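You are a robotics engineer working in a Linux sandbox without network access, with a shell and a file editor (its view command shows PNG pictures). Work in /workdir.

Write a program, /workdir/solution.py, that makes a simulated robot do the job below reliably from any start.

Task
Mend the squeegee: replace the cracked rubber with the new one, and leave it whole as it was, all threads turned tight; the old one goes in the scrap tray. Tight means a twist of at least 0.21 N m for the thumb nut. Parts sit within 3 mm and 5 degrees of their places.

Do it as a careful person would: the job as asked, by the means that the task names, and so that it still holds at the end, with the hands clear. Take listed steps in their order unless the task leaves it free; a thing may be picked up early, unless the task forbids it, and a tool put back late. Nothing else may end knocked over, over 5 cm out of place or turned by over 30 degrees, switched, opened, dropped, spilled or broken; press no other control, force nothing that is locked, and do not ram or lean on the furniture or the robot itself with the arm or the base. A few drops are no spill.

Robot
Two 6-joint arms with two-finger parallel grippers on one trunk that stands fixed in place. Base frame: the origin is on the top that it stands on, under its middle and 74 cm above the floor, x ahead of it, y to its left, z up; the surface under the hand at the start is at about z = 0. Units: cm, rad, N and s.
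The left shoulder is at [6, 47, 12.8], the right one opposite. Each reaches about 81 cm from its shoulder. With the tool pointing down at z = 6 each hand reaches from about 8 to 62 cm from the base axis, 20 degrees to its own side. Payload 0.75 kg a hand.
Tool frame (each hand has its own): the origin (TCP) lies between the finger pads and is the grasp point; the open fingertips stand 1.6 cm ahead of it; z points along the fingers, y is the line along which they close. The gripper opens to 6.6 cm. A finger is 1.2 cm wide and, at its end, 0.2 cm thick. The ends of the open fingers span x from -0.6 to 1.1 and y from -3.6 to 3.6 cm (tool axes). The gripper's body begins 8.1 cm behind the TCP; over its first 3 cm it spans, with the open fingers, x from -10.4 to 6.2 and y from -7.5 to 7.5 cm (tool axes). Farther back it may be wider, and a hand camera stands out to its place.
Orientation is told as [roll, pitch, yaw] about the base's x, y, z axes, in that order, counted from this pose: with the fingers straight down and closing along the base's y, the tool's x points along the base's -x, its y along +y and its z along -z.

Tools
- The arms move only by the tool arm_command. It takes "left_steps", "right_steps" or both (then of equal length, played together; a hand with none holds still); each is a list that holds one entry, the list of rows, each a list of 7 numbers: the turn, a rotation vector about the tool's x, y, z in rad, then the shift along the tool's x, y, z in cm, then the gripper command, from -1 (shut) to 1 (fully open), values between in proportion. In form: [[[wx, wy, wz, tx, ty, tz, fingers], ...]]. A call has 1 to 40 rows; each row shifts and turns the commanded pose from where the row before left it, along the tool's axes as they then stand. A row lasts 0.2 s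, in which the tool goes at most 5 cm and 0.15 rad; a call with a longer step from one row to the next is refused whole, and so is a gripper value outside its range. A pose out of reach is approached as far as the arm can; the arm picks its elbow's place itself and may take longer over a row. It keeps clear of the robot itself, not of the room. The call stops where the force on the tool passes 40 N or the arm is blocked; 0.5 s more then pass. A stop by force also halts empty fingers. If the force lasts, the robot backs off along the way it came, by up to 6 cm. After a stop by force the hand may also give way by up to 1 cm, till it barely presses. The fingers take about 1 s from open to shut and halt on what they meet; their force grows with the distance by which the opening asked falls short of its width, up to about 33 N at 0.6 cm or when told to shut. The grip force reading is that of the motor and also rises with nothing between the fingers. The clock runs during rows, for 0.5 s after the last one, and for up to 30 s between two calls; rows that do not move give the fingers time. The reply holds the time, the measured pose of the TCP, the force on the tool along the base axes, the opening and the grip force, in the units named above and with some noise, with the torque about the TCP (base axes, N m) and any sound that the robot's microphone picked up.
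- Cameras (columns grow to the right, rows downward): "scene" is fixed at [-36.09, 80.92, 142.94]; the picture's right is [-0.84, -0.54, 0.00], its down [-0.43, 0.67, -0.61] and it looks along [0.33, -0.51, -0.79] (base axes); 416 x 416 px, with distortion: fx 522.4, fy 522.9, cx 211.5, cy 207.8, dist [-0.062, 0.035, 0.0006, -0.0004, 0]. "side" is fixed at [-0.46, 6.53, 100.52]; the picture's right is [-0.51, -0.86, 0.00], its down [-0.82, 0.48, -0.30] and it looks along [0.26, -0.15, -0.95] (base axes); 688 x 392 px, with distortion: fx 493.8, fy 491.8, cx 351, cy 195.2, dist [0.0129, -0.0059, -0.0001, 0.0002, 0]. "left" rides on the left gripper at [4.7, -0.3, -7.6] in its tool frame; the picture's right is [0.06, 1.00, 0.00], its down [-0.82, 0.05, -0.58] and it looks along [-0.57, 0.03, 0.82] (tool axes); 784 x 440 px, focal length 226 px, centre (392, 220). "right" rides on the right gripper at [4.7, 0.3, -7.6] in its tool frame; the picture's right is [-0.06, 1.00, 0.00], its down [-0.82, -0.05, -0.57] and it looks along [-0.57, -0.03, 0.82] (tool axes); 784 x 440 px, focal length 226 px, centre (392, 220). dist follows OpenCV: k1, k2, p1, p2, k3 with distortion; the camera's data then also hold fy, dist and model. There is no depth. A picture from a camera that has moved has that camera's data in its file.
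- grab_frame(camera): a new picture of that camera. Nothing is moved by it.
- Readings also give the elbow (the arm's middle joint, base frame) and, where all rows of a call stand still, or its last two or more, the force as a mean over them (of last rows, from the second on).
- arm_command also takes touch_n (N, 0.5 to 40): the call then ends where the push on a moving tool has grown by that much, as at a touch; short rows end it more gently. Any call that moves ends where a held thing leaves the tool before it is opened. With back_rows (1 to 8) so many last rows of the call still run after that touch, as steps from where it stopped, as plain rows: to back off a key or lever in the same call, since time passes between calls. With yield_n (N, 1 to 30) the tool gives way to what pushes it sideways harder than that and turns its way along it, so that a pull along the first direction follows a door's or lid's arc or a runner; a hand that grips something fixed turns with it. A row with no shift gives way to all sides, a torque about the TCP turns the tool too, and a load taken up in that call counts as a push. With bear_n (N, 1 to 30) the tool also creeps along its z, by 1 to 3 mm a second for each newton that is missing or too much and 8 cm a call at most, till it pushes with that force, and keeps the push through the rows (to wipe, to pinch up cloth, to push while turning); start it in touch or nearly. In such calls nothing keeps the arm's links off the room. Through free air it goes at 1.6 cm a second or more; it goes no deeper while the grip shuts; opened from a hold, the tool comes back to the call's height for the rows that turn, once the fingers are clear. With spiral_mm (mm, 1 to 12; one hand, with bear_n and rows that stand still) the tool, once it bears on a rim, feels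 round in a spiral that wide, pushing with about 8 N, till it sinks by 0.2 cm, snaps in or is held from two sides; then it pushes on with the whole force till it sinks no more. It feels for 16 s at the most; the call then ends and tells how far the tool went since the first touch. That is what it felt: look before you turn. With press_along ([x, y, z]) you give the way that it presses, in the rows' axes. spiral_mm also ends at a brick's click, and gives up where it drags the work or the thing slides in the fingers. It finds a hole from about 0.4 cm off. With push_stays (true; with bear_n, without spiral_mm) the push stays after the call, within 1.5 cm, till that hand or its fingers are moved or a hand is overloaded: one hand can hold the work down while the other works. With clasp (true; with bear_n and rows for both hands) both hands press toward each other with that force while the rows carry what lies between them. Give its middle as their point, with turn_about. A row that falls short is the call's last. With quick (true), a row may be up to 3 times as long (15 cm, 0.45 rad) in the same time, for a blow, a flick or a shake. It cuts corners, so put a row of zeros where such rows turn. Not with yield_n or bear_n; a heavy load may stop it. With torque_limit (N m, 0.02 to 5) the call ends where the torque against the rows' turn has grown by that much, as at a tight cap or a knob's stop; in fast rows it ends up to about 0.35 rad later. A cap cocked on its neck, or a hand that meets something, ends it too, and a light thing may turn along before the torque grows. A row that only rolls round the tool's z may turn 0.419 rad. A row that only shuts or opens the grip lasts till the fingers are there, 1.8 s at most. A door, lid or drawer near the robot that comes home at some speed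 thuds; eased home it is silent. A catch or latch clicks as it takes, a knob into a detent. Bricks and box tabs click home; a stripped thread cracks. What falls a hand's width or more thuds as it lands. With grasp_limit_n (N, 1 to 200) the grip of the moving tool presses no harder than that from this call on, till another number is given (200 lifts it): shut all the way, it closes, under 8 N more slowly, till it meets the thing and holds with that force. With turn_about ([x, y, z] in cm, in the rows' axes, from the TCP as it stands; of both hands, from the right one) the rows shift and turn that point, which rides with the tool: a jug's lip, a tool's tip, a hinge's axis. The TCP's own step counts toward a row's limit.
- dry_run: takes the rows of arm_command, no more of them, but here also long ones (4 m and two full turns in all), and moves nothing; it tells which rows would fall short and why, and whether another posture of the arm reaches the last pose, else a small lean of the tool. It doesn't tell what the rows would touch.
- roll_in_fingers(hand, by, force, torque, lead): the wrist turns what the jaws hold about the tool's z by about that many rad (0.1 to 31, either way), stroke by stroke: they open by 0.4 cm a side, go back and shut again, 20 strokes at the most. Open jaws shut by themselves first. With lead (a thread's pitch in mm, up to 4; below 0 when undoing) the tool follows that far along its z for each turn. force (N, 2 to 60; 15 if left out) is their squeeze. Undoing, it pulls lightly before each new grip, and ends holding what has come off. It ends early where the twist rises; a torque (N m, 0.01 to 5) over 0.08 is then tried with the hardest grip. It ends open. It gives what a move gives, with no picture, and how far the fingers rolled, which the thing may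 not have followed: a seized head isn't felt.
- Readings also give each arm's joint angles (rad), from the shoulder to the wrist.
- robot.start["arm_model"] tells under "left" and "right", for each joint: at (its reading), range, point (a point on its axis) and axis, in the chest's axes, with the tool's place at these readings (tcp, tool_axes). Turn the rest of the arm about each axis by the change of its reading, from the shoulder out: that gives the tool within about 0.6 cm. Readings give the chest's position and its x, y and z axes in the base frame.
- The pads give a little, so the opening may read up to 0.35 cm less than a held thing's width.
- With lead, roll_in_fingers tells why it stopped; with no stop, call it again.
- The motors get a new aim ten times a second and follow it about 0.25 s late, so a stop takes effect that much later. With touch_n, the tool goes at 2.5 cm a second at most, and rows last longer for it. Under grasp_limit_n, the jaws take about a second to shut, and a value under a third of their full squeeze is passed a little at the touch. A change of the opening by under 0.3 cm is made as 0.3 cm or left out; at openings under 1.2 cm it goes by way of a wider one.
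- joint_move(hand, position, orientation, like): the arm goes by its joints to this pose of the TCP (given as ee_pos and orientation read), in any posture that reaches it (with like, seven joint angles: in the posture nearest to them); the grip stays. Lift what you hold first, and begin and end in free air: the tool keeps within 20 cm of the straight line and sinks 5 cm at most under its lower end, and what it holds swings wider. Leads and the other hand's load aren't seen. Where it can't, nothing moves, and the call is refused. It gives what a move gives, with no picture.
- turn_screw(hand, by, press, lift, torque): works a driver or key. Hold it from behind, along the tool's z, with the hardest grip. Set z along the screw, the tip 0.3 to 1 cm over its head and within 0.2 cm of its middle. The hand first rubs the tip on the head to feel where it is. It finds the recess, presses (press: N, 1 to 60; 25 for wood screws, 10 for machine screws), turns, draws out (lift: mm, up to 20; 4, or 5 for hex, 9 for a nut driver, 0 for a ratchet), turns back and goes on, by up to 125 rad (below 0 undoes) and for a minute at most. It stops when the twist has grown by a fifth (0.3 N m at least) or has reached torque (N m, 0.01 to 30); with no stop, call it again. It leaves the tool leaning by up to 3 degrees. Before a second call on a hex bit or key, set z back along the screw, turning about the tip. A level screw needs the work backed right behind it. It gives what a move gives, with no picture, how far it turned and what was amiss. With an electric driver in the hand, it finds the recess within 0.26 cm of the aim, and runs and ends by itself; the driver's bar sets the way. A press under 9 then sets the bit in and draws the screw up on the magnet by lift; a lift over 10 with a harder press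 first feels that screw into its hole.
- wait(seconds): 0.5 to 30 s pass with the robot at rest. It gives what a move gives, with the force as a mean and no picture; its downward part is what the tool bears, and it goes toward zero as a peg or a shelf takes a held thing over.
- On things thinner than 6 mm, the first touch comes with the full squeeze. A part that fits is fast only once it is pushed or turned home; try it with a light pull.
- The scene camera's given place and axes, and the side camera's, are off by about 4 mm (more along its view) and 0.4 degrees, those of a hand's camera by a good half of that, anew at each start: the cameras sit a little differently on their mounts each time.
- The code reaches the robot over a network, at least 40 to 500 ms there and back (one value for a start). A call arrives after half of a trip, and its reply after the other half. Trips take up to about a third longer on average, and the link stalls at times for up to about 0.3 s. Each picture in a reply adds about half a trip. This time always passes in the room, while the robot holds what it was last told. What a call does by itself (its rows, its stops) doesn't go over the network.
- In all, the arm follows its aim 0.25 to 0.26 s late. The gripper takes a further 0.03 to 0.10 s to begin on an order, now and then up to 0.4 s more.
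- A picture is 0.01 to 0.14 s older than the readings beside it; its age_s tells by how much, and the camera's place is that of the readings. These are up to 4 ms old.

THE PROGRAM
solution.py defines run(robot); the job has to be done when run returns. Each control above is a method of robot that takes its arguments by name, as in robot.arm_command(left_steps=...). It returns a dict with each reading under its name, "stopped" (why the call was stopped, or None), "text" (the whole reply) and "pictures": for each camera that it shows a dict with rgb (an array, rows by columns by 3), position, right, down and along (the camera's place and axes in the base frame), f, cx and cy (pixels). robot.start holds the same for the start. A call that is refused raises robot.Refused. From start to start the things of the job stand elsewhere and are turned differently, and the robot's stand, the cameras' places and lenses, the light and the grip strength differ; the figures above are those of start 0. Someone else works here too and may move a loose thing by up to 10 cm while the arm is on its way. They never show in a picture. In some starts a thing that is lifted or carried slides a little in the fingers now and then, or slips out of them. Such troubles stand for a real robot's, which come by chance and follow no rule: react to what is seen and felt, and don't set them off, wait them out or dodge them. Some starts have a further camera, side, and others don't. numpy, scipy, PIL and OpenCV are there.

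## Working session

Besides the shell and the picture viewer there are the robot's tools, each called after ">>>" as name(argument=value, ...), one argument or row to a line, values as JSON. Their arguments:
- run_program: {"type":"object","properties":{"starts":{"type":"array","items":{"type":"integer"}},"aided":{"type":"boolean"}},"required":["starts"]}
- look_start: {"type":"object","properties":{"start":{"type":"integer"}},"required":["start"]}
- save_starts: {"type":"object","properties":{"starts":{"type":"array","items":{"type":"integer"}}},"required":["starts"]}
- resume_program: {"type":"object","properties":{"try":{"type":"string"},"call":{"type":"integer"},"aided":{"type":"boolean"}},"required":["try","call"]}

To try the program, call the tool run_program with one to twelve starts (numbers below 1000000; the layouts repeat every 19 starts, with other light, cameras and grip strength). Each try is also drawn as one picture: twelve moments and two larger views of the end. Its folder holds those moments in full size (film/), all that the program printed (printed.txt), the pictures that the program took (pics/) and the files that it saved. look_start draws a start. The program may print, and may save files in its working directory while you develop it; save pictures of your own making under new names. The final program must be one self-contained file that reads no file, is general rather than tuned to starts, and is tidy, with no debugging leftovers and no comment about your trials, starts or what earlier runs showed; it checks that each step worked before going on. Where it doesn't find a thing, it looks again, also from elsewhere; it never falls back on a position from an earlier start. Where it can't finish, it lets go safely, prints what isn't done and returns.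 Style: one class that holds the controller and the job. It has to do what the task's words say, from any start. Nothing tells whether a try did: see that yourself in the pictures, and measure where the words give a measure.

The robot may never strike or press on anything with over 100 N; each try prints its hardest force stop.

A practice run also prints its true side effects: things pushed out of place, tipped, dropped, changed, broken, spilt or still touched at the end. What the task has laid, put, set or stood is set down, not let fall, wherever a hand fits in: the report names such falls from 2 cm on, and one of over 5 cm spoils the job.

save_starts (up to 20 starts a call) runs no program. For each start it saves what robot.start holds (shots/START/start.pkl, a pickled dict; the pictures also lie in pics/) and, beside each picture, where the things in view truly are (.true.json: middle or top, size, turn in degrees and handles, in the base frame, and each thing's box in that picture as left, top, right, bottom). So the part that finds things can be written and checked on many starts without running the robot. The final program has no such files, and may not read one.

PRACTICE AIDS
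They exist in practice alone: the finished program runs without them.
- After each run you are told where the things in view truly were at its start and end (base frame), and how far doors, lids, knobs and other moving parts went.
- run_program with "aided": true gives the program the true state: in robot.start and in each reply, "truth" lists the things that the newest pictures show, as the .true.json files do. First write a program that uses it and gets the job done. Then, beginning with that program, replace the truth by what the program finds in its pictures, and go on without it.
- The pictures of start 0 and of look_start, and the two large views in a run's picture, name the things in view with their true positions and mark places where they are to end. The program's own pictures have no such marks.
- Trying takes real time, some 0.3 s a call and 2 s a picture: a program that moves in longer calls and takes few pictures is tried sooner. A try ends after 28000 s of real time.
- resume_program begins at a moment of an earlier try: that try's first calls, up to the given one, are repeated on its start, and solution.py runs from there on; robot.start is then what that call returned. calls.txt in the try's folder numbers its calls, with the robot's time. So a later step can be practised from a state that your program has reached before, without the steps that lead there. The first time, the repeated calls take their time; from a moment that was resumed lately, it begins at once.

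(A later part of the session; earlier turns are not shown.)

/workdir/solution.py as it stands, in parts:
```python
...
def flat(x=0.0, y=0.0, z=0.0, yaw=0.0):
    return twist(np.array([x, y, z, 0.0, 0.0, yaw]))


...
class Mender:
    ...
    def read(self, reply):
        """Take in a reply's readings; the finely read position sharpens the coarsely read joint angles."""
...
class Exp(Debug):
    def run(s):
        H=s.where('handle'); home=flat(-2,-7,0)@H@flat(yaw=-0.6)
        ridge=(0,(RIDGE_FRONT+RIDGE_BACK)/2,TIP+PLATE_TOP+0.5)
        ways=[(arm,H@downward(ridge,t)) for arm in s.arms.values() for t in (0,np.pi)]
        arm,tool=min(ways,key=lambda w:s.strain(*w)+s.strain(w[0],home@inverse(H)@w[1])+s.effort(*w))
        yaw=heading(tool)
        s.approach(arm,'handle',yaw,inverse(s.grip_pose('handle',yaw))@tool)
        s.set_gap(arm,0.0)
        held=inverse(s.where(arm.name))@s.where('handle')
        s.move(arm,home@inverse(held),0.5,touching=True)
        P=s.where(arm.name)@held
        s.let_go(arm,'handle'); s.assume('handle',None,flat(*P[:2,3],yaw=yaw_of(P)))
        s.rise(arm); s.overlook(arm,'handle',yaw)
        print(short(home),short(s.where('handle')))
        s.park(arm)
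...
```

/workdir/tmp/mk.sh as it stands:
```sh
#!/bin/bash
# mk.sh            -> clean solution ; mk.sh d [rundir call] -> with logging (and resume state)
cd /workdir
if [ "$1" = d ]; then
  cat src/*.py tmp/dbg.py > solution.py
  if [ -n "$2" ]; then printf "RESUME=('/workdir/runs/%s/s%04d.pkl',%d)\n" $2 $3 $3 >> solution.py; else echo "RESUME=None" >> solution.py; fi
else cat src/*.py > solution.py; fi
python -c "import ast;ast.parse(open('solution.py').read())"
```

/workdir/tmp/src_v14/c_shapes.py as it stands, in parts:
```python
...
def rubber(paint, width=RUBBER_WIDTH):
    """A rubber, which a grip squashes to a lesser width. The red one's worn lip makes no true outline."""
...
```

>>> resume_program(
  try="065_start244",
  call=633,
)

```text
start 244: the program crashed; ended at 1077 s after 8 calls; force stops 0; side effects: none; picture: runs/066_start244/film.png
truly, at the start (base frame, cm): squeegee handle middle [33.8, 2.5, 2.2], turned -78.0 degrees; new rubber middle [54.6, -17.1, 0.5], turned -123.0 degrees; clamp strip middle [30.6, 1.9, 2.2], turned -78.0 degrees; thumb nut middle [29.6, 6.8, 3.3], turned -78.0 degrees; thumb nut middle [31.6, -3.0, 3.3], turned -78.0 degrees; cracked rubber middle [29.2, 1.6, 1.4], turned -78.0 degrees; scrap top [28.5, 26.5, 0.4], turned -87.0 degrees; scrap tray middle [28.5, 26.5, 1.3], turned -87.0 degrees; squeegee leaflet middle [57.5, 16.2, 13.3], turned -86.0 degrees
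truly, at the end (base frame, cm): squeegee handle middle [34.3, 2.7, 2.2], turned -90.0 degrees; new rubber middle [29.7, 2.7, 1.3], turned -90.0 degrees; clamp strip middle [31.1, 2.7, 2.2], turned -90.0 degrees; thumb nut middle [31.0, 7.7, 3.3], turned -76.0 degrees; thumb nut middle [31.0, -2.3, 3.3], turned 174.0 degrees; cracked rubber middle [28.5, 26.2, 0.9], turned -87.0 degrees; scrap top [28.6, 26.4, 0.4], turned -87.0 degrees; squeegee leaflet middle [57.5, 16.2, 13.3], turned -86.0 degrees; scrap tray middle [28.6, 26.4, 1.3], turned -87.0 degrees
Traceback (most recent call last):
  File "solution.py", line 1959, in run
    def run(robot): restore_state(Exp,open(RESUME[0],'rb').read(),Spy(robot,RESUME[1])).run()
                    ~~~~~~~~~~~~~~~~~~~~~~~~~~~~~~~~~~~~~~~~~~~~~~~~~~~~~~~~~~~~~~~~~~~~~~~^^
  File "solution.py", line 1950, in run
    s.approach(arm,'handle',yaw,inverse(s.grip_pose('handle',yaw))@tool)
    ~~~~~~~~~~^^^^^^^^^^^^^^^^^^^^^^^^^^^^^^^^^^^^^^^^^^^^^^^^^^^^^^^^^^
  File "solution.py", line 1929, in g
    try: r=f(s,*a,**k)
           ~^^^^^^^^^^
  File "solution.py", line 1418, in approach
    self.reach(arm, raised(self.grip_pose(name, yaw) @ offset, height), 0.25)
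    ~~~~~~~~~~^^^^^^^^^^^^^^^^^^^^^^^^^^^^^^^^^^^^^^^^^^^^^^^^^^^^^^^^^^^^^^^
  File "solution.py", line 979, in reach
    self.move(arm, pose, pace)
    ~~~~~~~~~^^^^^^^^^^^^^^^^^
  File "solution.py", line 1920, in move
    super().move(arm,pose,*a,**k)
    ~~~~~~~~~~~~^^^^^^^^^^^^^^^^^
  File "solution.py", line 957, in move
    raise Trouble(f"the {arm.name} arm fell short of its aim")
<run_path>.Trouble: the right arm fell short of its aim
```

```bash
cd /workdir; cut -c1-220 runs/066_start244/log.txt | tail -40
```

```text
== approach right handle 1.5677439458998539 .. @633
#634 t=1060.6 r 3  pos [28.9, -47.03, 23.8] q6 -0.063 F [-2.1, 0.1, -0.3] Tz 0.01 gap 6.57 0.1   
#635 t=1064.5 l 16  pos [29.28, 47.58, 23.74] q6 0.026 F [-2.5, -0.3, -1.9] Tz -0.01 gap 6.59 0.0   
     to [29.88 47.31 24.  ] miss [1.2 0.4 0.5] mm [19. -1. -1.]
#636 t=1068.6 r 17  pos [33.09, 0.3, 13.19] q6 -0.553 F [-8.4, -15.2, -5.7] Tz -0.01 gap 6.57 0.0   
     to [33.19  0.89 13.  ] miss [-2.3  0.2 -4.1] mm [ 2. -8. -3.]
== sight right handle @636
#637 grab right
   fit handle  {'handle': '54/55+69/70', 'new': '60/60+18/18', 'strip': '86/90+16/16', 'nut0': '0/0+77/78', 'nut1': '0/0+78/78'} tool [ 0.04 -0.   -0.02  0.    0.    0.  ]
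   fit handle guess0 {'handle': '54/55+69/70', 'new': '60/60+18/18', 'strip': '86/90+16/16', 'nut0': '0/0+77/78', 'nut1': '0/0+78/78'} tool [ 0.01  0.   -0.02  0.    0.    0.  ]
   fit handle guess0 {'handle': '57/57+7/66', 'new': '56/73+9/23', 'strip': '0/90+2/16', 'nut0': '0/0+3/80', 'nut1': '0/0+3/70'} tool [ 0.02  0.02 -0.01 -0.    0.    0.  ]
       handle None [31.55, 2.9, 0.0, 0.01, 0.02, -90.09]
       new handle [0.05, -1.34, 0.9, -0.0, 0.0, -0.04]
       strip handle [0.03, 0.09, 1.8, -0.01, -0.04, -0.02]
       nut0 handle [-5.0, 0.0, 2.64, -0.01, -0.01, 0.0]
       nut1 handle [5.0, 0.0, 2.52, 0.0, 0.0, -0.0]
   -> True
#638 t=1071.5 r 6  pos [36.0, 0.24, 8.67] q6 -0.599 F [5.6, 8.8, 3.9] Tz 0.02 gap 6.57 0.1   
     to [35.98  0.78  8.7 ] miss [-2.2 -1.2 -2.1] mm [ 1. -5. -1.]
#639 t=1073.8 r 8  pos [37.18, 2.19, 7.0] q6 -0.592 F [-3.7, -5.3, 0.9] Tz -0.04 gap 6.57 0.0   
     to [37.32  2.89  6.62] miss [-0.6  0.5 -6.2] mm [  2. -10.   5.]
#640 t=1075.6 r 5  pos [37.17, 2.0, 5.97] q6 -0.6 F [-3.7, -5.8, -0.7] Tz 0.03 gap 6.57 0.0   
     to [37.32  2.89  6.62] miss [1.3 0.6 4.3] mm [-6.  9. -2.]
#641 t=1077.4 r 5  pos [37.04, 1.85, 4.49] q6 -0.597 F [3.8, 6.2, -4.5] Tz -0.01 gap 6.57 0.1   
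!! TROUBLE in approach the right arm fell short of its aim
```

```bash
cd /workdir; sed -i 's/home=flat(-2,-7,0)@H@flat(yaw=-0.6)/home=flat(-8,2,0)@H@flat(yaw=-0.6)/' solution.py; grep -c "flat(-8,2,0)" solution.py
```

```text
1
```

>>> resume_program(
  try="065_start244",
  call=633,
)

```text
start 244: the program ran to its end; ended at 1094 s after 17 calls; force stops 0; side effects: none; picture: runs/067_start244/film.png
truly, at the start (base frame, cm): squeegee handle middle [33.8, 2.5, 2.2], turned -78.0 degrees; new rubber middle [54.6, -17.1, 0.5], turned -123.0 degrees; clamp strip middle [30.6, 1.9, 2.2], turned -78.0 degrees; thumb nut middle [29.6, 6.8, 3.3], turned -78.0 degrees; thumb nut middle [31.6, -3.0, 3.3], turned -78.0 degrees; cracked rubber middle [29.2, 1.6, 1.4], turned -78.0 degrees; scrap top [28.5, 26.5, 0.4], turned -87.0 degrees; scrap tray middle [28.5, 26.5, 1.3], turned -87.0 degrees; squeegee leaflet middle [57.5, 16.2, 13.3], turned -86.0 degrees
truly, at the end (base frame, cm): squeegee handle middle [26.1, 2.8, 2.2], turned -124.0 degrees; new rubber middle [22.3, 5.3, 1.3], turned -124.0 degrees; clamp strip middle [23.5, 4.6, 2.2], turned -124.0 degrees; thumb nut middle [26.2, 8.8, 3.3], turned -110.0 degrees; thumb nut middle [20.6, 0.5, 3.3], turned 139.0 degrees; cracked rubber middle [28.5, 26.2, 0.9], turned -87.0 degrees; scrap top [28.6, 26.4, 0.4], turned -87.0 degrees; scrap tray middle [28.6, 26.4, 1.3], turned -87.0 degrees; squeegee leaflet middle [57.5, 16.2, 13.3], turned -86.0 degrees
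[23.48, 4.82, 0.0, 0.01, 0.02, -124.55] [23.85, 4.76, -0.0, -0.02, 0.0, -124.39]
```

View /workdir/tmp/leaf.png

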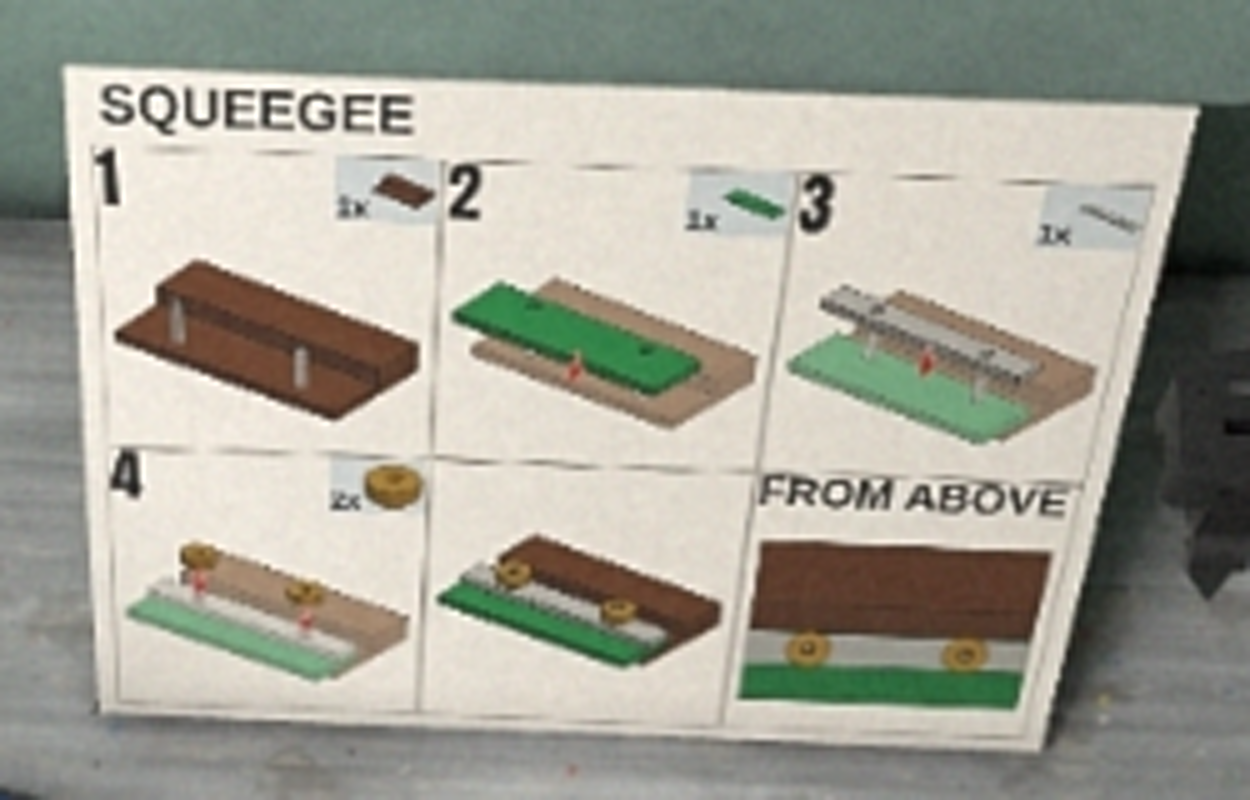

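```bash
cd /workdir; tmp/mk.sh; cat runs/0[4-6]*/log.txt | grep -o "\['[^]]*\]$" | sed 's/-\?[0-9.]\+/N/g' | cut -c1-110 | sort | uniq -c | sort -rn | head -12
```

```text
    992 ['stops so far: N, the hardest at N N']
    392 ['right', npNfloatN(N), npNfloatN(N)]
    135 ['stopped in row N (right hand): the torque grew by the amount asked; the commanded pose is now the measured o
    123 ['left', npNfloatN(N), npNfloatN(N)]
     46 ['stopped in row N (left hand): the torque grew by the amount asked; the commanded pose is now the measured on
     32 ['stopped in row N (right hand): the held thing left the tool; the commanded pose is now the measured one']
     25 ['stopped in row N (left hand): the held thing left the tool; the commanded pose is now the measured one']
      7 ['stops so far: N, the hardest at N N', 'stopped in row N (right hand): the force on the tool passed its limit
      3 ['stops so far: N, the hardest at N N', 'stopped in row N (right hand): the torque grew by the amount asked; t
      1 ['stops so far: N, the hardest at N N', 'stopped in row N (left hand): the torque grew by the amount asked; th
```

```bash
cd /workdir; tmp/mk.sh; wc solution.py; awk 'length>120' solution.py; python - <<'E'
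import ast,re,collections
src=open('/workdir/solution.py').read(); t=ast.parse(src)
names=collections.Counter(re.findall(r'[A-Za-z_][A-Za-z_0-9]*',src))
defs=[]
for n in ast.walk(t):
    if isinstance(n,(ast.FunctionDef,ast.ClassDef)): defs.append(n.name)
for n in t.body:
    if isinstance(n,ast.Assign):
        for x in ast.walk(n.targets[0]):
            if isinstance(x,ast.Name): defs.append(x.id)
print('unused',[d for d in defs if names[d]<2])
for f in ast.walk(t):
    if isinstance(f,ast.FunctionDef):
        st={x.id for x in ast.walk(f) if isinstance(x,ast.Name) and isinstance(x.ctx,ast.Store)}|{a.arg for a in f.args.args}
        ld={x.id for x in ast.walk(f) if isinstance(x,ast.Name) and isinstance(x.ctx,ast.Load)}
        u=st-ld-{'_','self'}
        if u: print(f.name,u)
print([n.name for n in ast.walk(t) if isinstance(n,ast.ClassDef)])
E
grep -n "open(\|pickle\|truth\|print(\|start [0-9]\|trial\|debug" solution.py; python -m pyflakes solution.py 2>&1 | head
```

```text
 1845 11873 97885 solution.py
unused ['__init__']
['Trouble', 'Mender']
827:    def footprint(self, name):
1145:        ways = [guess @ flat(0, 0, lift), guess @ flat(0, sum(self.footprint(name)[2:]), lift, np.pi)]
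1240:        box = self.footprint(name)
1350:        gaps = [box_distance(carry(inverse(self.where(name)), cells), self.footprint(name))
1773:        gap = box_distance(carry(inverse(self.where("handle")), self.where("strip")[:3, 3]), self.footprint("handle"))
1826:            print(f"Trouble: {trouble}.")
1841:        print("Not done: " + "; ".join(left) + "." if left else "The squeegee is mended.")
python3.13: No module named pyflakes
```

>>> run_program(
  starts=[246,247,248,249,250,251,252,253,254,255,256,257],
)

```text
start 246: the program ran to its end; ended at 1225 s after 612 calls; force stops 0; side effects: none; picture: runs/068_start246/film.png
truly, at the start (base frame, cm): squeegee handle middle [18.6, -12.0, 2.2], turned -26.0 degrees; new rubber middle [37.5, -37.1, 0.5], turned -75.0 degrees; clamp strip middle [17.2, -14.9, 2.2], turned -26.0 degrees; thumb nut middle [12.7, -12.7, 3.3], turned -26.0 degrees; thumb nut middle [21.7, -17.1, 3.3], turned -26.0 degrees; cracked rubber middle [16.6, -16.2, 1.4], turned -26.0 degrees; scrap top [8.2, 21.3, 0.4], turned -79.0 degrees; lid middle [52.0, 79.0, 8.1], turned -80.0 degrees; empty brown ink tub middle [52.0, 79.0, 4.1], turned -80.0 degrees
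truly, at the end (base frame, cm): squeegee handle middle [19.4, -11.8, 2.2], turned -28.0 degrees; new rubber middle [17.3, -15.9, 1.3], turned -28.0 degrees; clamp strip middle [17.9, -14.6, 2.2], turned -28.0 degrees; thumb nut middle [13.4, -12.3, 3.3], turned -34.0 degrees; thumb nut middle [22.3, -17.0, 3.3], turned -30.0 degrees; cracked rubber middle [8.3, 21.2, 0.9], turned -80.0 degrees; scrap top [8.2, 21.2, 0.4], turned -79.0 degrees; scrap tray middle [8.2, 21.2, 1.3], turned -79.0 degrees; lid middle [52.0, 79.0, 8.1], turned -80.0 degrees; empty brown ink tub middle [52.0, 79.0, 4.1], turned -80.0 degrees
The squeegee is mended.

start 247: the program ran to its end; ended at 964 s after 617 calls; force stops 0; side effects: none; picture: runs/068_start247/film.png
truly, at the start (base frame, cm): squeegee handle middle [28.7, -7.7, 2.2], turned -112.0 degrees; new rubber middle [24.8, -29.3, 0.5], turned -131.0 degrees; clamp strip middle [25.7, -6.5, 2.2], turned -112.0 degrees; thumb nut middle [27.5, -1.8, 3.3], turned -112.0 degrees; thumb nut middle [23.8, -11.1, 3.3], turned -112.0 degrees; cracked rubber middle [24.4, -5.9, 1.4], turned -112.0 degrees; scrap top [32.6, 21.9, 0.4], turned -79.0 degrees; scrap tray middle [32.6, 21.9, 1.3], turned -79.0 degrees; squeegee leaflet middle [54.8, -5.0, 13.3], turned -85.0 degrees
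truly, at the end (base frame, cm): squeegee handle middle [29.4, -7.7, 2.2], turned -121.0 degrees; new rubber middle [25.4, -5.4, 1.3], turned -120.0 degrees; clamp strip middle [26.6, -6.2, 2.2], turned -121.0 degrees; thumb nut middle [29.2, -1.8, 3.3], turned -138.0 degrees; thumb nut middle [24.1, -10.4, 3.3], turned -134.0 degrees; cracked rubber middle [32.4, 22.0, 0.9], turned -80.0 degrees; scrap top [32.6, 21.9, 0.4], turned -79.0 degrees; scrap tray middle [32.6, 21.9, 1.3], turned -79.0 degrees
The squeegee is mended.

start 248: the program ran to its end; ended at 1125 s after 653 calls; force stops 0; side effects: none; picture: runs/068_start248/film.png
truly, at the start (base frame, cm): squeegee handle middle [25.0, 4.3, 2.2], turned -81.0 degrees; new rubber middle [34.4, -32.1, 0.5], turned 105.0 degrees; clamp strip middle [21.8, 3.8, 2.2], turned -81.0 degrees; thumb nut middle [21.0, 8.8, 3.3], turned -81.0 degrees; thumb nut middle [22.5, -1.1, 3.3], turned -81.0 degrees; cracked rubber middle [20.4, 3.6, 1.4], turned -81.0 degrees; scrap top [28.9, 31.5, 0.4], turned -96.0 degrees; scrap tray middle [28.9, 31.5, 1.3], turned -96.0 degrees; squeegee leaflet middle [58.5, 7.9, 13.3], turned -78.0 degrees
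truly, at the end (base frame, cm): squeegee handle middle [26.6, 2.7, 2.2], turned -93.0 degrees; new rubber middle [22.0, 3.0, 1.3], turned -93.0 degrees; clamp strip middle [23.4, 3.0, 2.2], turned -93.0 degrees; thumb nut middle [23.6, 7.9, 3.3], turned -120.0 degrees; thumb nut middle [23.1, -2.1, 3.3], turned -133.0 degrees; cracked rubber middle [28.7, 31.4, 0.9], turned -96.0 degrees; scrap top [28.9, 31.5, 0.4], turned -96.0 degrees; scrap tray middle [28.9, 31.5, 1.3], turned -96.0 degrees
Trouble: the right arm was stopped (stopped in row 30 (right hand): the held thing left the tool; the commanded pose is now the measured one).
Trouble: the second thumb nut doesn't show where it should be.
Trouble: the second thumb nut has been moved.
The squeegee is mended.

start 249: the program ran to its end; ended at 1205 s after 673 calls; force stops 0; side effects: none; picture: runs/068_start249/film.png
truly, at the start (base frame, cm): squeegee handle middle [37.0, 1.9, 2.2], turned -8.0 degrees; new rubber middle [27.0, -29.7, 0.5], turned -25.0 degrees; clamp strip middle [36.6, -1.3, 2.2], turned -8.0 degrees; thumb nut middle [31.6, -0.6, 3.3], turned -8.0 degrees; thumb nut middle [41.5, -2.0, 3.3], turned -8.0 degrees; cracked rubber middle [36.4, -2.7, 1.4], turned -8.0 degrees; scrap top [43.6, 22.4, 0.4], turned -90.0 degrees; scrap tray middle [43.6, 22.4, 1.3], turned -90.0 degrees; squeegee leaflet middle [62.9, -2.3, 13.3], turned -96.0 degrees
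truly, at the end (base frame, cm): squeegee handle middle [37.7, 1.2, 2.2], turned -23.0 degrees; new rubber middle [36.1, -3.0, 1.3], turned -22.0 degrees; clamp strip middle [36.6, -1.8, 2.2], turned -22.0 degrees; thumb nut middle [31.9, 0.1, 3.3], turned 31.0 degrees; thumb nut middle [41.1, -3.7, 3.3], turned -104.0 degrees; cracked rubber middle [43.5, 22.4, 0.9], turned -90.0 degrees; scrap top [43.6, 22.4, 0.4], turned -90.0 degrees; scrap tray middle [43.6, 22.4, 1.3], turned -90.0 degrees
Trouble: the right arm was stopped (stopped in row 8 (right hand): the held thing left the tool; the commanded pose is now the measured one).
The squeegee is mended.

start 250: the program ran to its end; ended at 1217 s after 676 calls; force stops 0; side effects: none; picture: runs/068_start250/film.png
truly, at the start (base frame, cm): squeegee handle middle [11.9, -18.2, 2.2], turned -83.0 degrees; new rubber middle [30.6, -6.8, 0.5], turned -164.0 degrees; clamp strip middle [8.7, -18.5, 2.2], turned -83.0 degrees; thumb nut middle [8.1, -13.6, 3.3], turned -83.0 degrees; thumb nut middle [9.2, -23.5, 3.3], turned -83.0 degrees; cracked rubber middle [7.3, -18.7, 1.4], turned -83.0 degrees; scrap top [15.4, 17.4, 0.4], turned -81.0 degrees; lid middle [57.0, 79.0, 8.1], turned -80.0 degrees; squeegee leaflet middle [53.4, -9.2, 13.3], turned -89.0 degrees; empty brown ink tub middle [57.0, 79.0, 4.1], turned -80.0 degrees; scrap tray middle [15.4, 17.4, 1.3], turned -81.0 degrees
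truly, at the end (base frame, cm): squeegee handle middle [12.6, -17.6, 2.2], turned -96.0 degrees; new rubber middle [8.1, -17.1, 1.3], turned -96.0 degrees; clamp strip middle [9.4, -17.3, 2.2], turned -96.0 degrees; thumb nut middle [9.9, -12.3, 3.3], turned -157.0 degrees; thumb nut middle [8.9, -22.3, 3.3], turned -71.0 degrees; cracked rubber middle [15.4, 17.5, 0.9], turned 99.0 degrees; scrap top [15.4, 17.4, 0.4], turned -81.0 degrees; scrap tray middle [15.4, 17.4, 1.3], turned -81.0 degrees; lid middle [57.0, 79.0, 8.1], turned -80.0 degrees
The squeegee is mended.

start 251: the program ran to its end; ended at 1175 s after 705 calls; force stops 0; side effects: none; picture: runs/068_start251/film.png
truly, at the start (base frame, cm): squeegee handle middle [35.1, 3.7, 2.2], turned -55.0 degrees; new rubber middle [26.5, -24.6, 0.5], turned 129.0 degrees; clamp strip middle [32.5, 1.9, 2.2], turned -55.0 degrees; thumb nut middle [29.6, 5.9, 3.3], turned -55.0 degrees; thumb nut middle [35.4, -2.2, 3.3], turned -55.0 degrees; cracked rubber middle [31.3, 1.0, 1.4], turned -55.0 degrees; scrap top [32.0, 29.3, 0.4], turned -110.0 degrees; scrap tray middle [32.0, 29.3, 1.3], turned -110.0 degrees; squeegee leaflet middle [56.8, 8.8, 13.3], turned -89.0 degrees
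truly, at the end (base frame, cm): squeegee handle middle [35.4, 2.7, 2.2], turned -70.0 degrees; new rubber middle [31.1, 1.1, 1.3], turned -70.0 degrees; clamp strip middle [32.2, 1.6, 2.2], turned -70.0 degrees; thumb nut middle [30.6, 6.3, 3.3], turned -116.0 degrees; thumb nut middle [34.0, -3.1, 3.3], turned 122.0 degrees; cracked rubber middle [32.0, 29.1, 0.9], turned -110.0 degrees; scrap top [31.9, 29.3, 0.4], turned -110.0 degrees; scrap tray middle [31.9, 29.3, 1.3], turned -110.0 degrees
Trouble: the right arm was stopped (stopped in row 9 (right hand): the held thing left the tool; the commanded pose is now the measured one).
The squeegee is mended.

start 252: the program ran to its end; ended at 1118 s after 633 calls; force stops 0; side effects: none; picture: runs/068_start252/film.png
truly, at the start (base frame, cm): squeegee handle middle [15.0, -23.1, 2.2], turned -98.0 degrees; new rubber middle [32.0, -24.3, 0.5], turned -47.0 degrees; clamp strip middle [11.8, -22.7, 2.2], turned -98.0 degrees; thumb nut middle [12.5, -17.7, 3.3], turned -98.0 degrees; thumb nut middle [11.1, -27.6, 3.3], turned -98.0 degrees; cracked rubber middle [10.4, -22.5, 1.4], turned -98.0 degrees; scrap top [24.2, -0.5, 0.4], turned 17.0 degrees; lid middle [62.0, 79.0, 8.1], turned -80.0 degrees; empty brown ink tub middle [62.0, 79.0, 4.1], turned -80.0 degrees
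truly, at the end (base frame, cm): squeegee handle middle [17.0, -22.3, 2.2], turned -99.0 degrees; new rubber middle [12.5, -21.5, 1.3], turned -99.0 degrees; clamp strip middle [13.8, -21.9, 2.2], turned -99.0 degrees; thumb nut middle [14.5, -16.8, 3.3], turned -153.0 degrees; thumb nut middle [13.0, -26.7, 3.3], turned -26.0 degrees; cracked rubber middle [24.2, -0.6, 0.9], turned -163.0 degrees; scrap top [24.2, -0.5, 0.4], turned 17.0 degrees
The squeegee is mended.

start 253: the program ran to its end; ended at 1382 s after 744 calls; force stops 0; side effects: none; picture: runs/068_start253/film.png
truly, at the start (base frame, cm): squeegee handle middle [20.6, -2.9, 2.2], turned -62.0 degrees; new rubber middle [16.8, -23.1, 0.5], turned 30.0 degrees; clamp strip middle [17.7, -4.4, 2.2], turned -62.0 degrees; thumb nut middle [15.4, 0.0, 3.3], turned -62.0 degrees; thumb nut middle [20.1, -8.8, 3.3], turned -62.0 degrees; cracked rubber middle [16.5, -5.0, 1.4], turned -62.0 degrees; scrap top [16.0, 24.3, 0.4], turned -81.0 degrees; squeegee leaflet middle [50.5, 8.6, 13.3], turned -83.0 degrees; scrap tray middle [16.0, 24.3, 1.3], turned -81.0 degrees
truly, at the end (base frame, cm): squeegee handle middle [21.2, -1.9, 2.2], turned -62.0 degrees; new rubber middle [17.2, -4.1, 1.3], turned -63.0 degrees; clamp strip middle [18.4, -3.3, 2.2], turned -63.0 degrees; thumb nut middle [16.0, 1.0, 3.3], turned 144.0 degrees; thumb nut middle [20.6, -7.8, 3.3], turned -101.0 degrees; cracked rubber middle [16.1, 24.2, 0.9], turned -81.0 degrees; scrap top [16.0, 24.3, 0.4], turned -81.0 degrees; scrap tray middle [16.0, 24.3, 1.3], turned -81.0 degrees
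The squeegee is mended.

start 254: the program ran to its end; ended at 1021 s after 629 calls; force stops 0; side effects: none; picture: runs/068_start254/film.png
truly, at the start (base frame, cm): squeegee handle middle [14.8, -4.0, 2.2], turned -101.0 degrees; new rubber middle [16.3, -24.1, 0.5], turned -29.0 degrees; clamp strip middle [11.7, -3.4, 2.2], turned -101.0 degrees; thumb nut middle [12.6, 1.5, 3.3], turned -101.0 degrees; thumb nut middle [10.7, -8.3, 3.3], turned -101.0 degrees; cracked rubber middle [10.3, -3.1, 1.4], turned -101.0 degrees; scrap top [22.1, 22.0, 0.4], turned -76.0 degrees; squeegee leaflet middle [49.3, -7.2, 13.3], turned -89.0 degrees; scrap tray middle [22.1, 22.0, 1.3], turned -76.0 degrees
truly, at the end (base frame, cm): squeegee handle middle [14.3, -4.3, 2.2], turned -106.0 degrees; new rubber middle [10.0, -3.0, 1.3], turned -106.0 degrees; clamp strip middle [11.1, -3.3, 2.2], turned -106.0 degrees; thumb nut middle [12.6, 1.4, 3.3], turned -28.0 degrees; thumb nut middle [9.8, -8.3, 3.3], turned -60.0 degrees; cracked rubber middle [21.8, 21.8, 0.9], turned -76.0 degrees; scrap top [22.1, 22.0, 0.4], turned -76.0 degrees; scrap tray middle [22.1, 22.0, 1.3], turned -76.0 degrees
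The squeegee is mended.

start 255: the program ran to its end; ended at 977 s after 621 calls; force stops 0; side effects: none; picture: runs/068_start255/film.png
truly, at the start (base frame, cm): squeegee handle middle [24.5, -2.5, 2.2], turned -101.0 degrees; new rubber middle [42.0, 4.4, 0.5], turned -56.0 degrees; clamp strip middle [21.3, -1.9, 2.2], turned -101.0 degrees; thumb nut middle [22.2, 3.1, 3.3], turned -101.0 degrees; thumb nut middle [20.4, -6.8, 3.3], turned -101.0 degrees; cracked rubber middle [20.0, -1.6, 1.4], turned -101.0 degrees; scrap top [26.1, 27.3, 0.4], turned -92.0 degrees; scrap tray middle [26.1, 27.3, 1.3], turned -92.0 degrees; squeegee leaflet middle [61.9, -4.1, 13.3], turned -90.0 degrees
truly, at the end (base frame, cm): squeegee handle middle [23.9, -2.3, 2.2], turned -115.0 degrees; new rubber middle [19.7, -0.3, 1.3], turned -115.0 degrees; clamp strip middle [21.0, -1.0, 2.2], turned -115.0 degrees; thumb nut middle [23.1, 3.6, 3.3], turned -103.0 degrees; thumb nut middle [18.8, -5.4, 3.3], turned -102.0 degrees; cracked rubber middle [26.2, 27.4, 0.9], turned -92.0 degrees; scrap top [26.1, 27.3, 0.4], turned -92.0 degrees; scrap tray middle [26.1, 27.3, 1.3], turned -92.0 degrees
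The squeegee is mended.

start 256: the program ran to its end; ended at 1101 s after 680 calls; force stops 0; side effects: none; picture: runs/068_start256/film.png
truly, at the start (base frame, cm): squeegee handle middle [22.7, -9.4, 2.2], turned -86.0 degrees; new rubber middle [39.5, -5.2, 0.5], turned 129.0 degrees; clamp strip middle [19.5, -9.6, 2.2], turned -86.0 degrees; thumb nut middle [19.2, -4.6, 3.3], turned -86.0 degrees; thumb nut middle [19.8, -14.6, 3.3], turned -86.0 degrees; cracked rubber middle [18.1, -9.7, 1.4], turned -86.0 degrees; scrap top [29.7, 16.9, 0.4], turned 153.0 degrees; scrap tray middle [29.7, 16.9, 1.3], turned 153.0 degrees; squeegee leaflet middle [63.2, 18.4, 13.3], turned -94.0 degrees
truly, at the end (base frame, cm): squeegee handle middle [24.0, -9.5, 2.2], turned -90.0 degrees; new rubber middle [19.4, -9.4, 1.3], turned -90.0 degrees; clamp strip middle [20.8, -9.5, 2.2], turned -90.0 degrees; thumb nut middle [20.8, -4.5, 3.3], turned 147.0 degrees; thumb nut middle [20.7, -14.5, 3.3], turned -73.0 degrees; cracked rubber middle [29.5, 17.0, 0.9], turned -27.0 degrees; scrap top [29.7, 16.9, 0.4], turned 153.0 degrees; scrap tray middle [29.7, 16.9, 1.3], turned 153.0 degrees
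Trouble: the right arm was stopped (stopped in row 8 (right hand): the held thing left the tool; the commanded pose is now the measured one).
Trouble: the first thumb nut has been moved.
Trouble: the first thumb nut has been moved.
Trouble: the first thumb nut has been moved.
Trouble: the first thumb nut doesn't lie where it was put.
The squeegee is mended.

start 257: the program ran to its end; ended at 1020 s after 682 calls; force stops 0; side effects: none; picture: runs/068_start257/film.png
truly, at the start (base frame, cm): squeegee handle middle [19.6, -28.0, 2.2], turned -94.0 degrees; new rubber middle [54.4, -36.1, 0.5], turned -172.0 degrees; clamp strip middle [16.4, -27.8, 2.2], turned -94.0 degrees; thumb nut middle [16.7, -22.8, 3.3], turned -94.0 degrees; thumb nut middle [16.0, -32.8, 3.3], turned -94.0 degrees; cracked rubber middle [15.0, -27.7, 1.4], turned -94.0 degrees; scrap top [31.4, 17.6, 0.4], turned -100.0 degrees; scrap tray middle [31.4, 17.6, 1.3], turned -100.0 degrees; lid middle [67.0, 79.0, 8.1], turned -80.0 degrees
truly, at the end (base frame, cm): squeegee handle middle [20.0, -27.9, 2.2], turned -97.0 degrees; new rubber middle [15.4, -27.4, 1.3], turned -97.0 degrees; clamp strip middle [16.8, -27.5, 2.2], turned -97.0 degrees; thumb nut middle [17.3, -22.6, 3.3], turned -73.0 degrees; thumb nut middle [16.2, -32.5, 3.3], turned -5.0 degrees; cracked rubber middle [31.5, 17.5, 0.9], turned -100.0 degrees; scrap top [31.4, 17.6, 0.4], turned -100.0 degrees; scrap tray middle [31.4, 17.6, 1.3], turned -100.0 degrees
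Trouble: the cracked rubber doesn't show where it should be.
Trouble: the cracked rubber has been moved.
The squeegee is mended.
```

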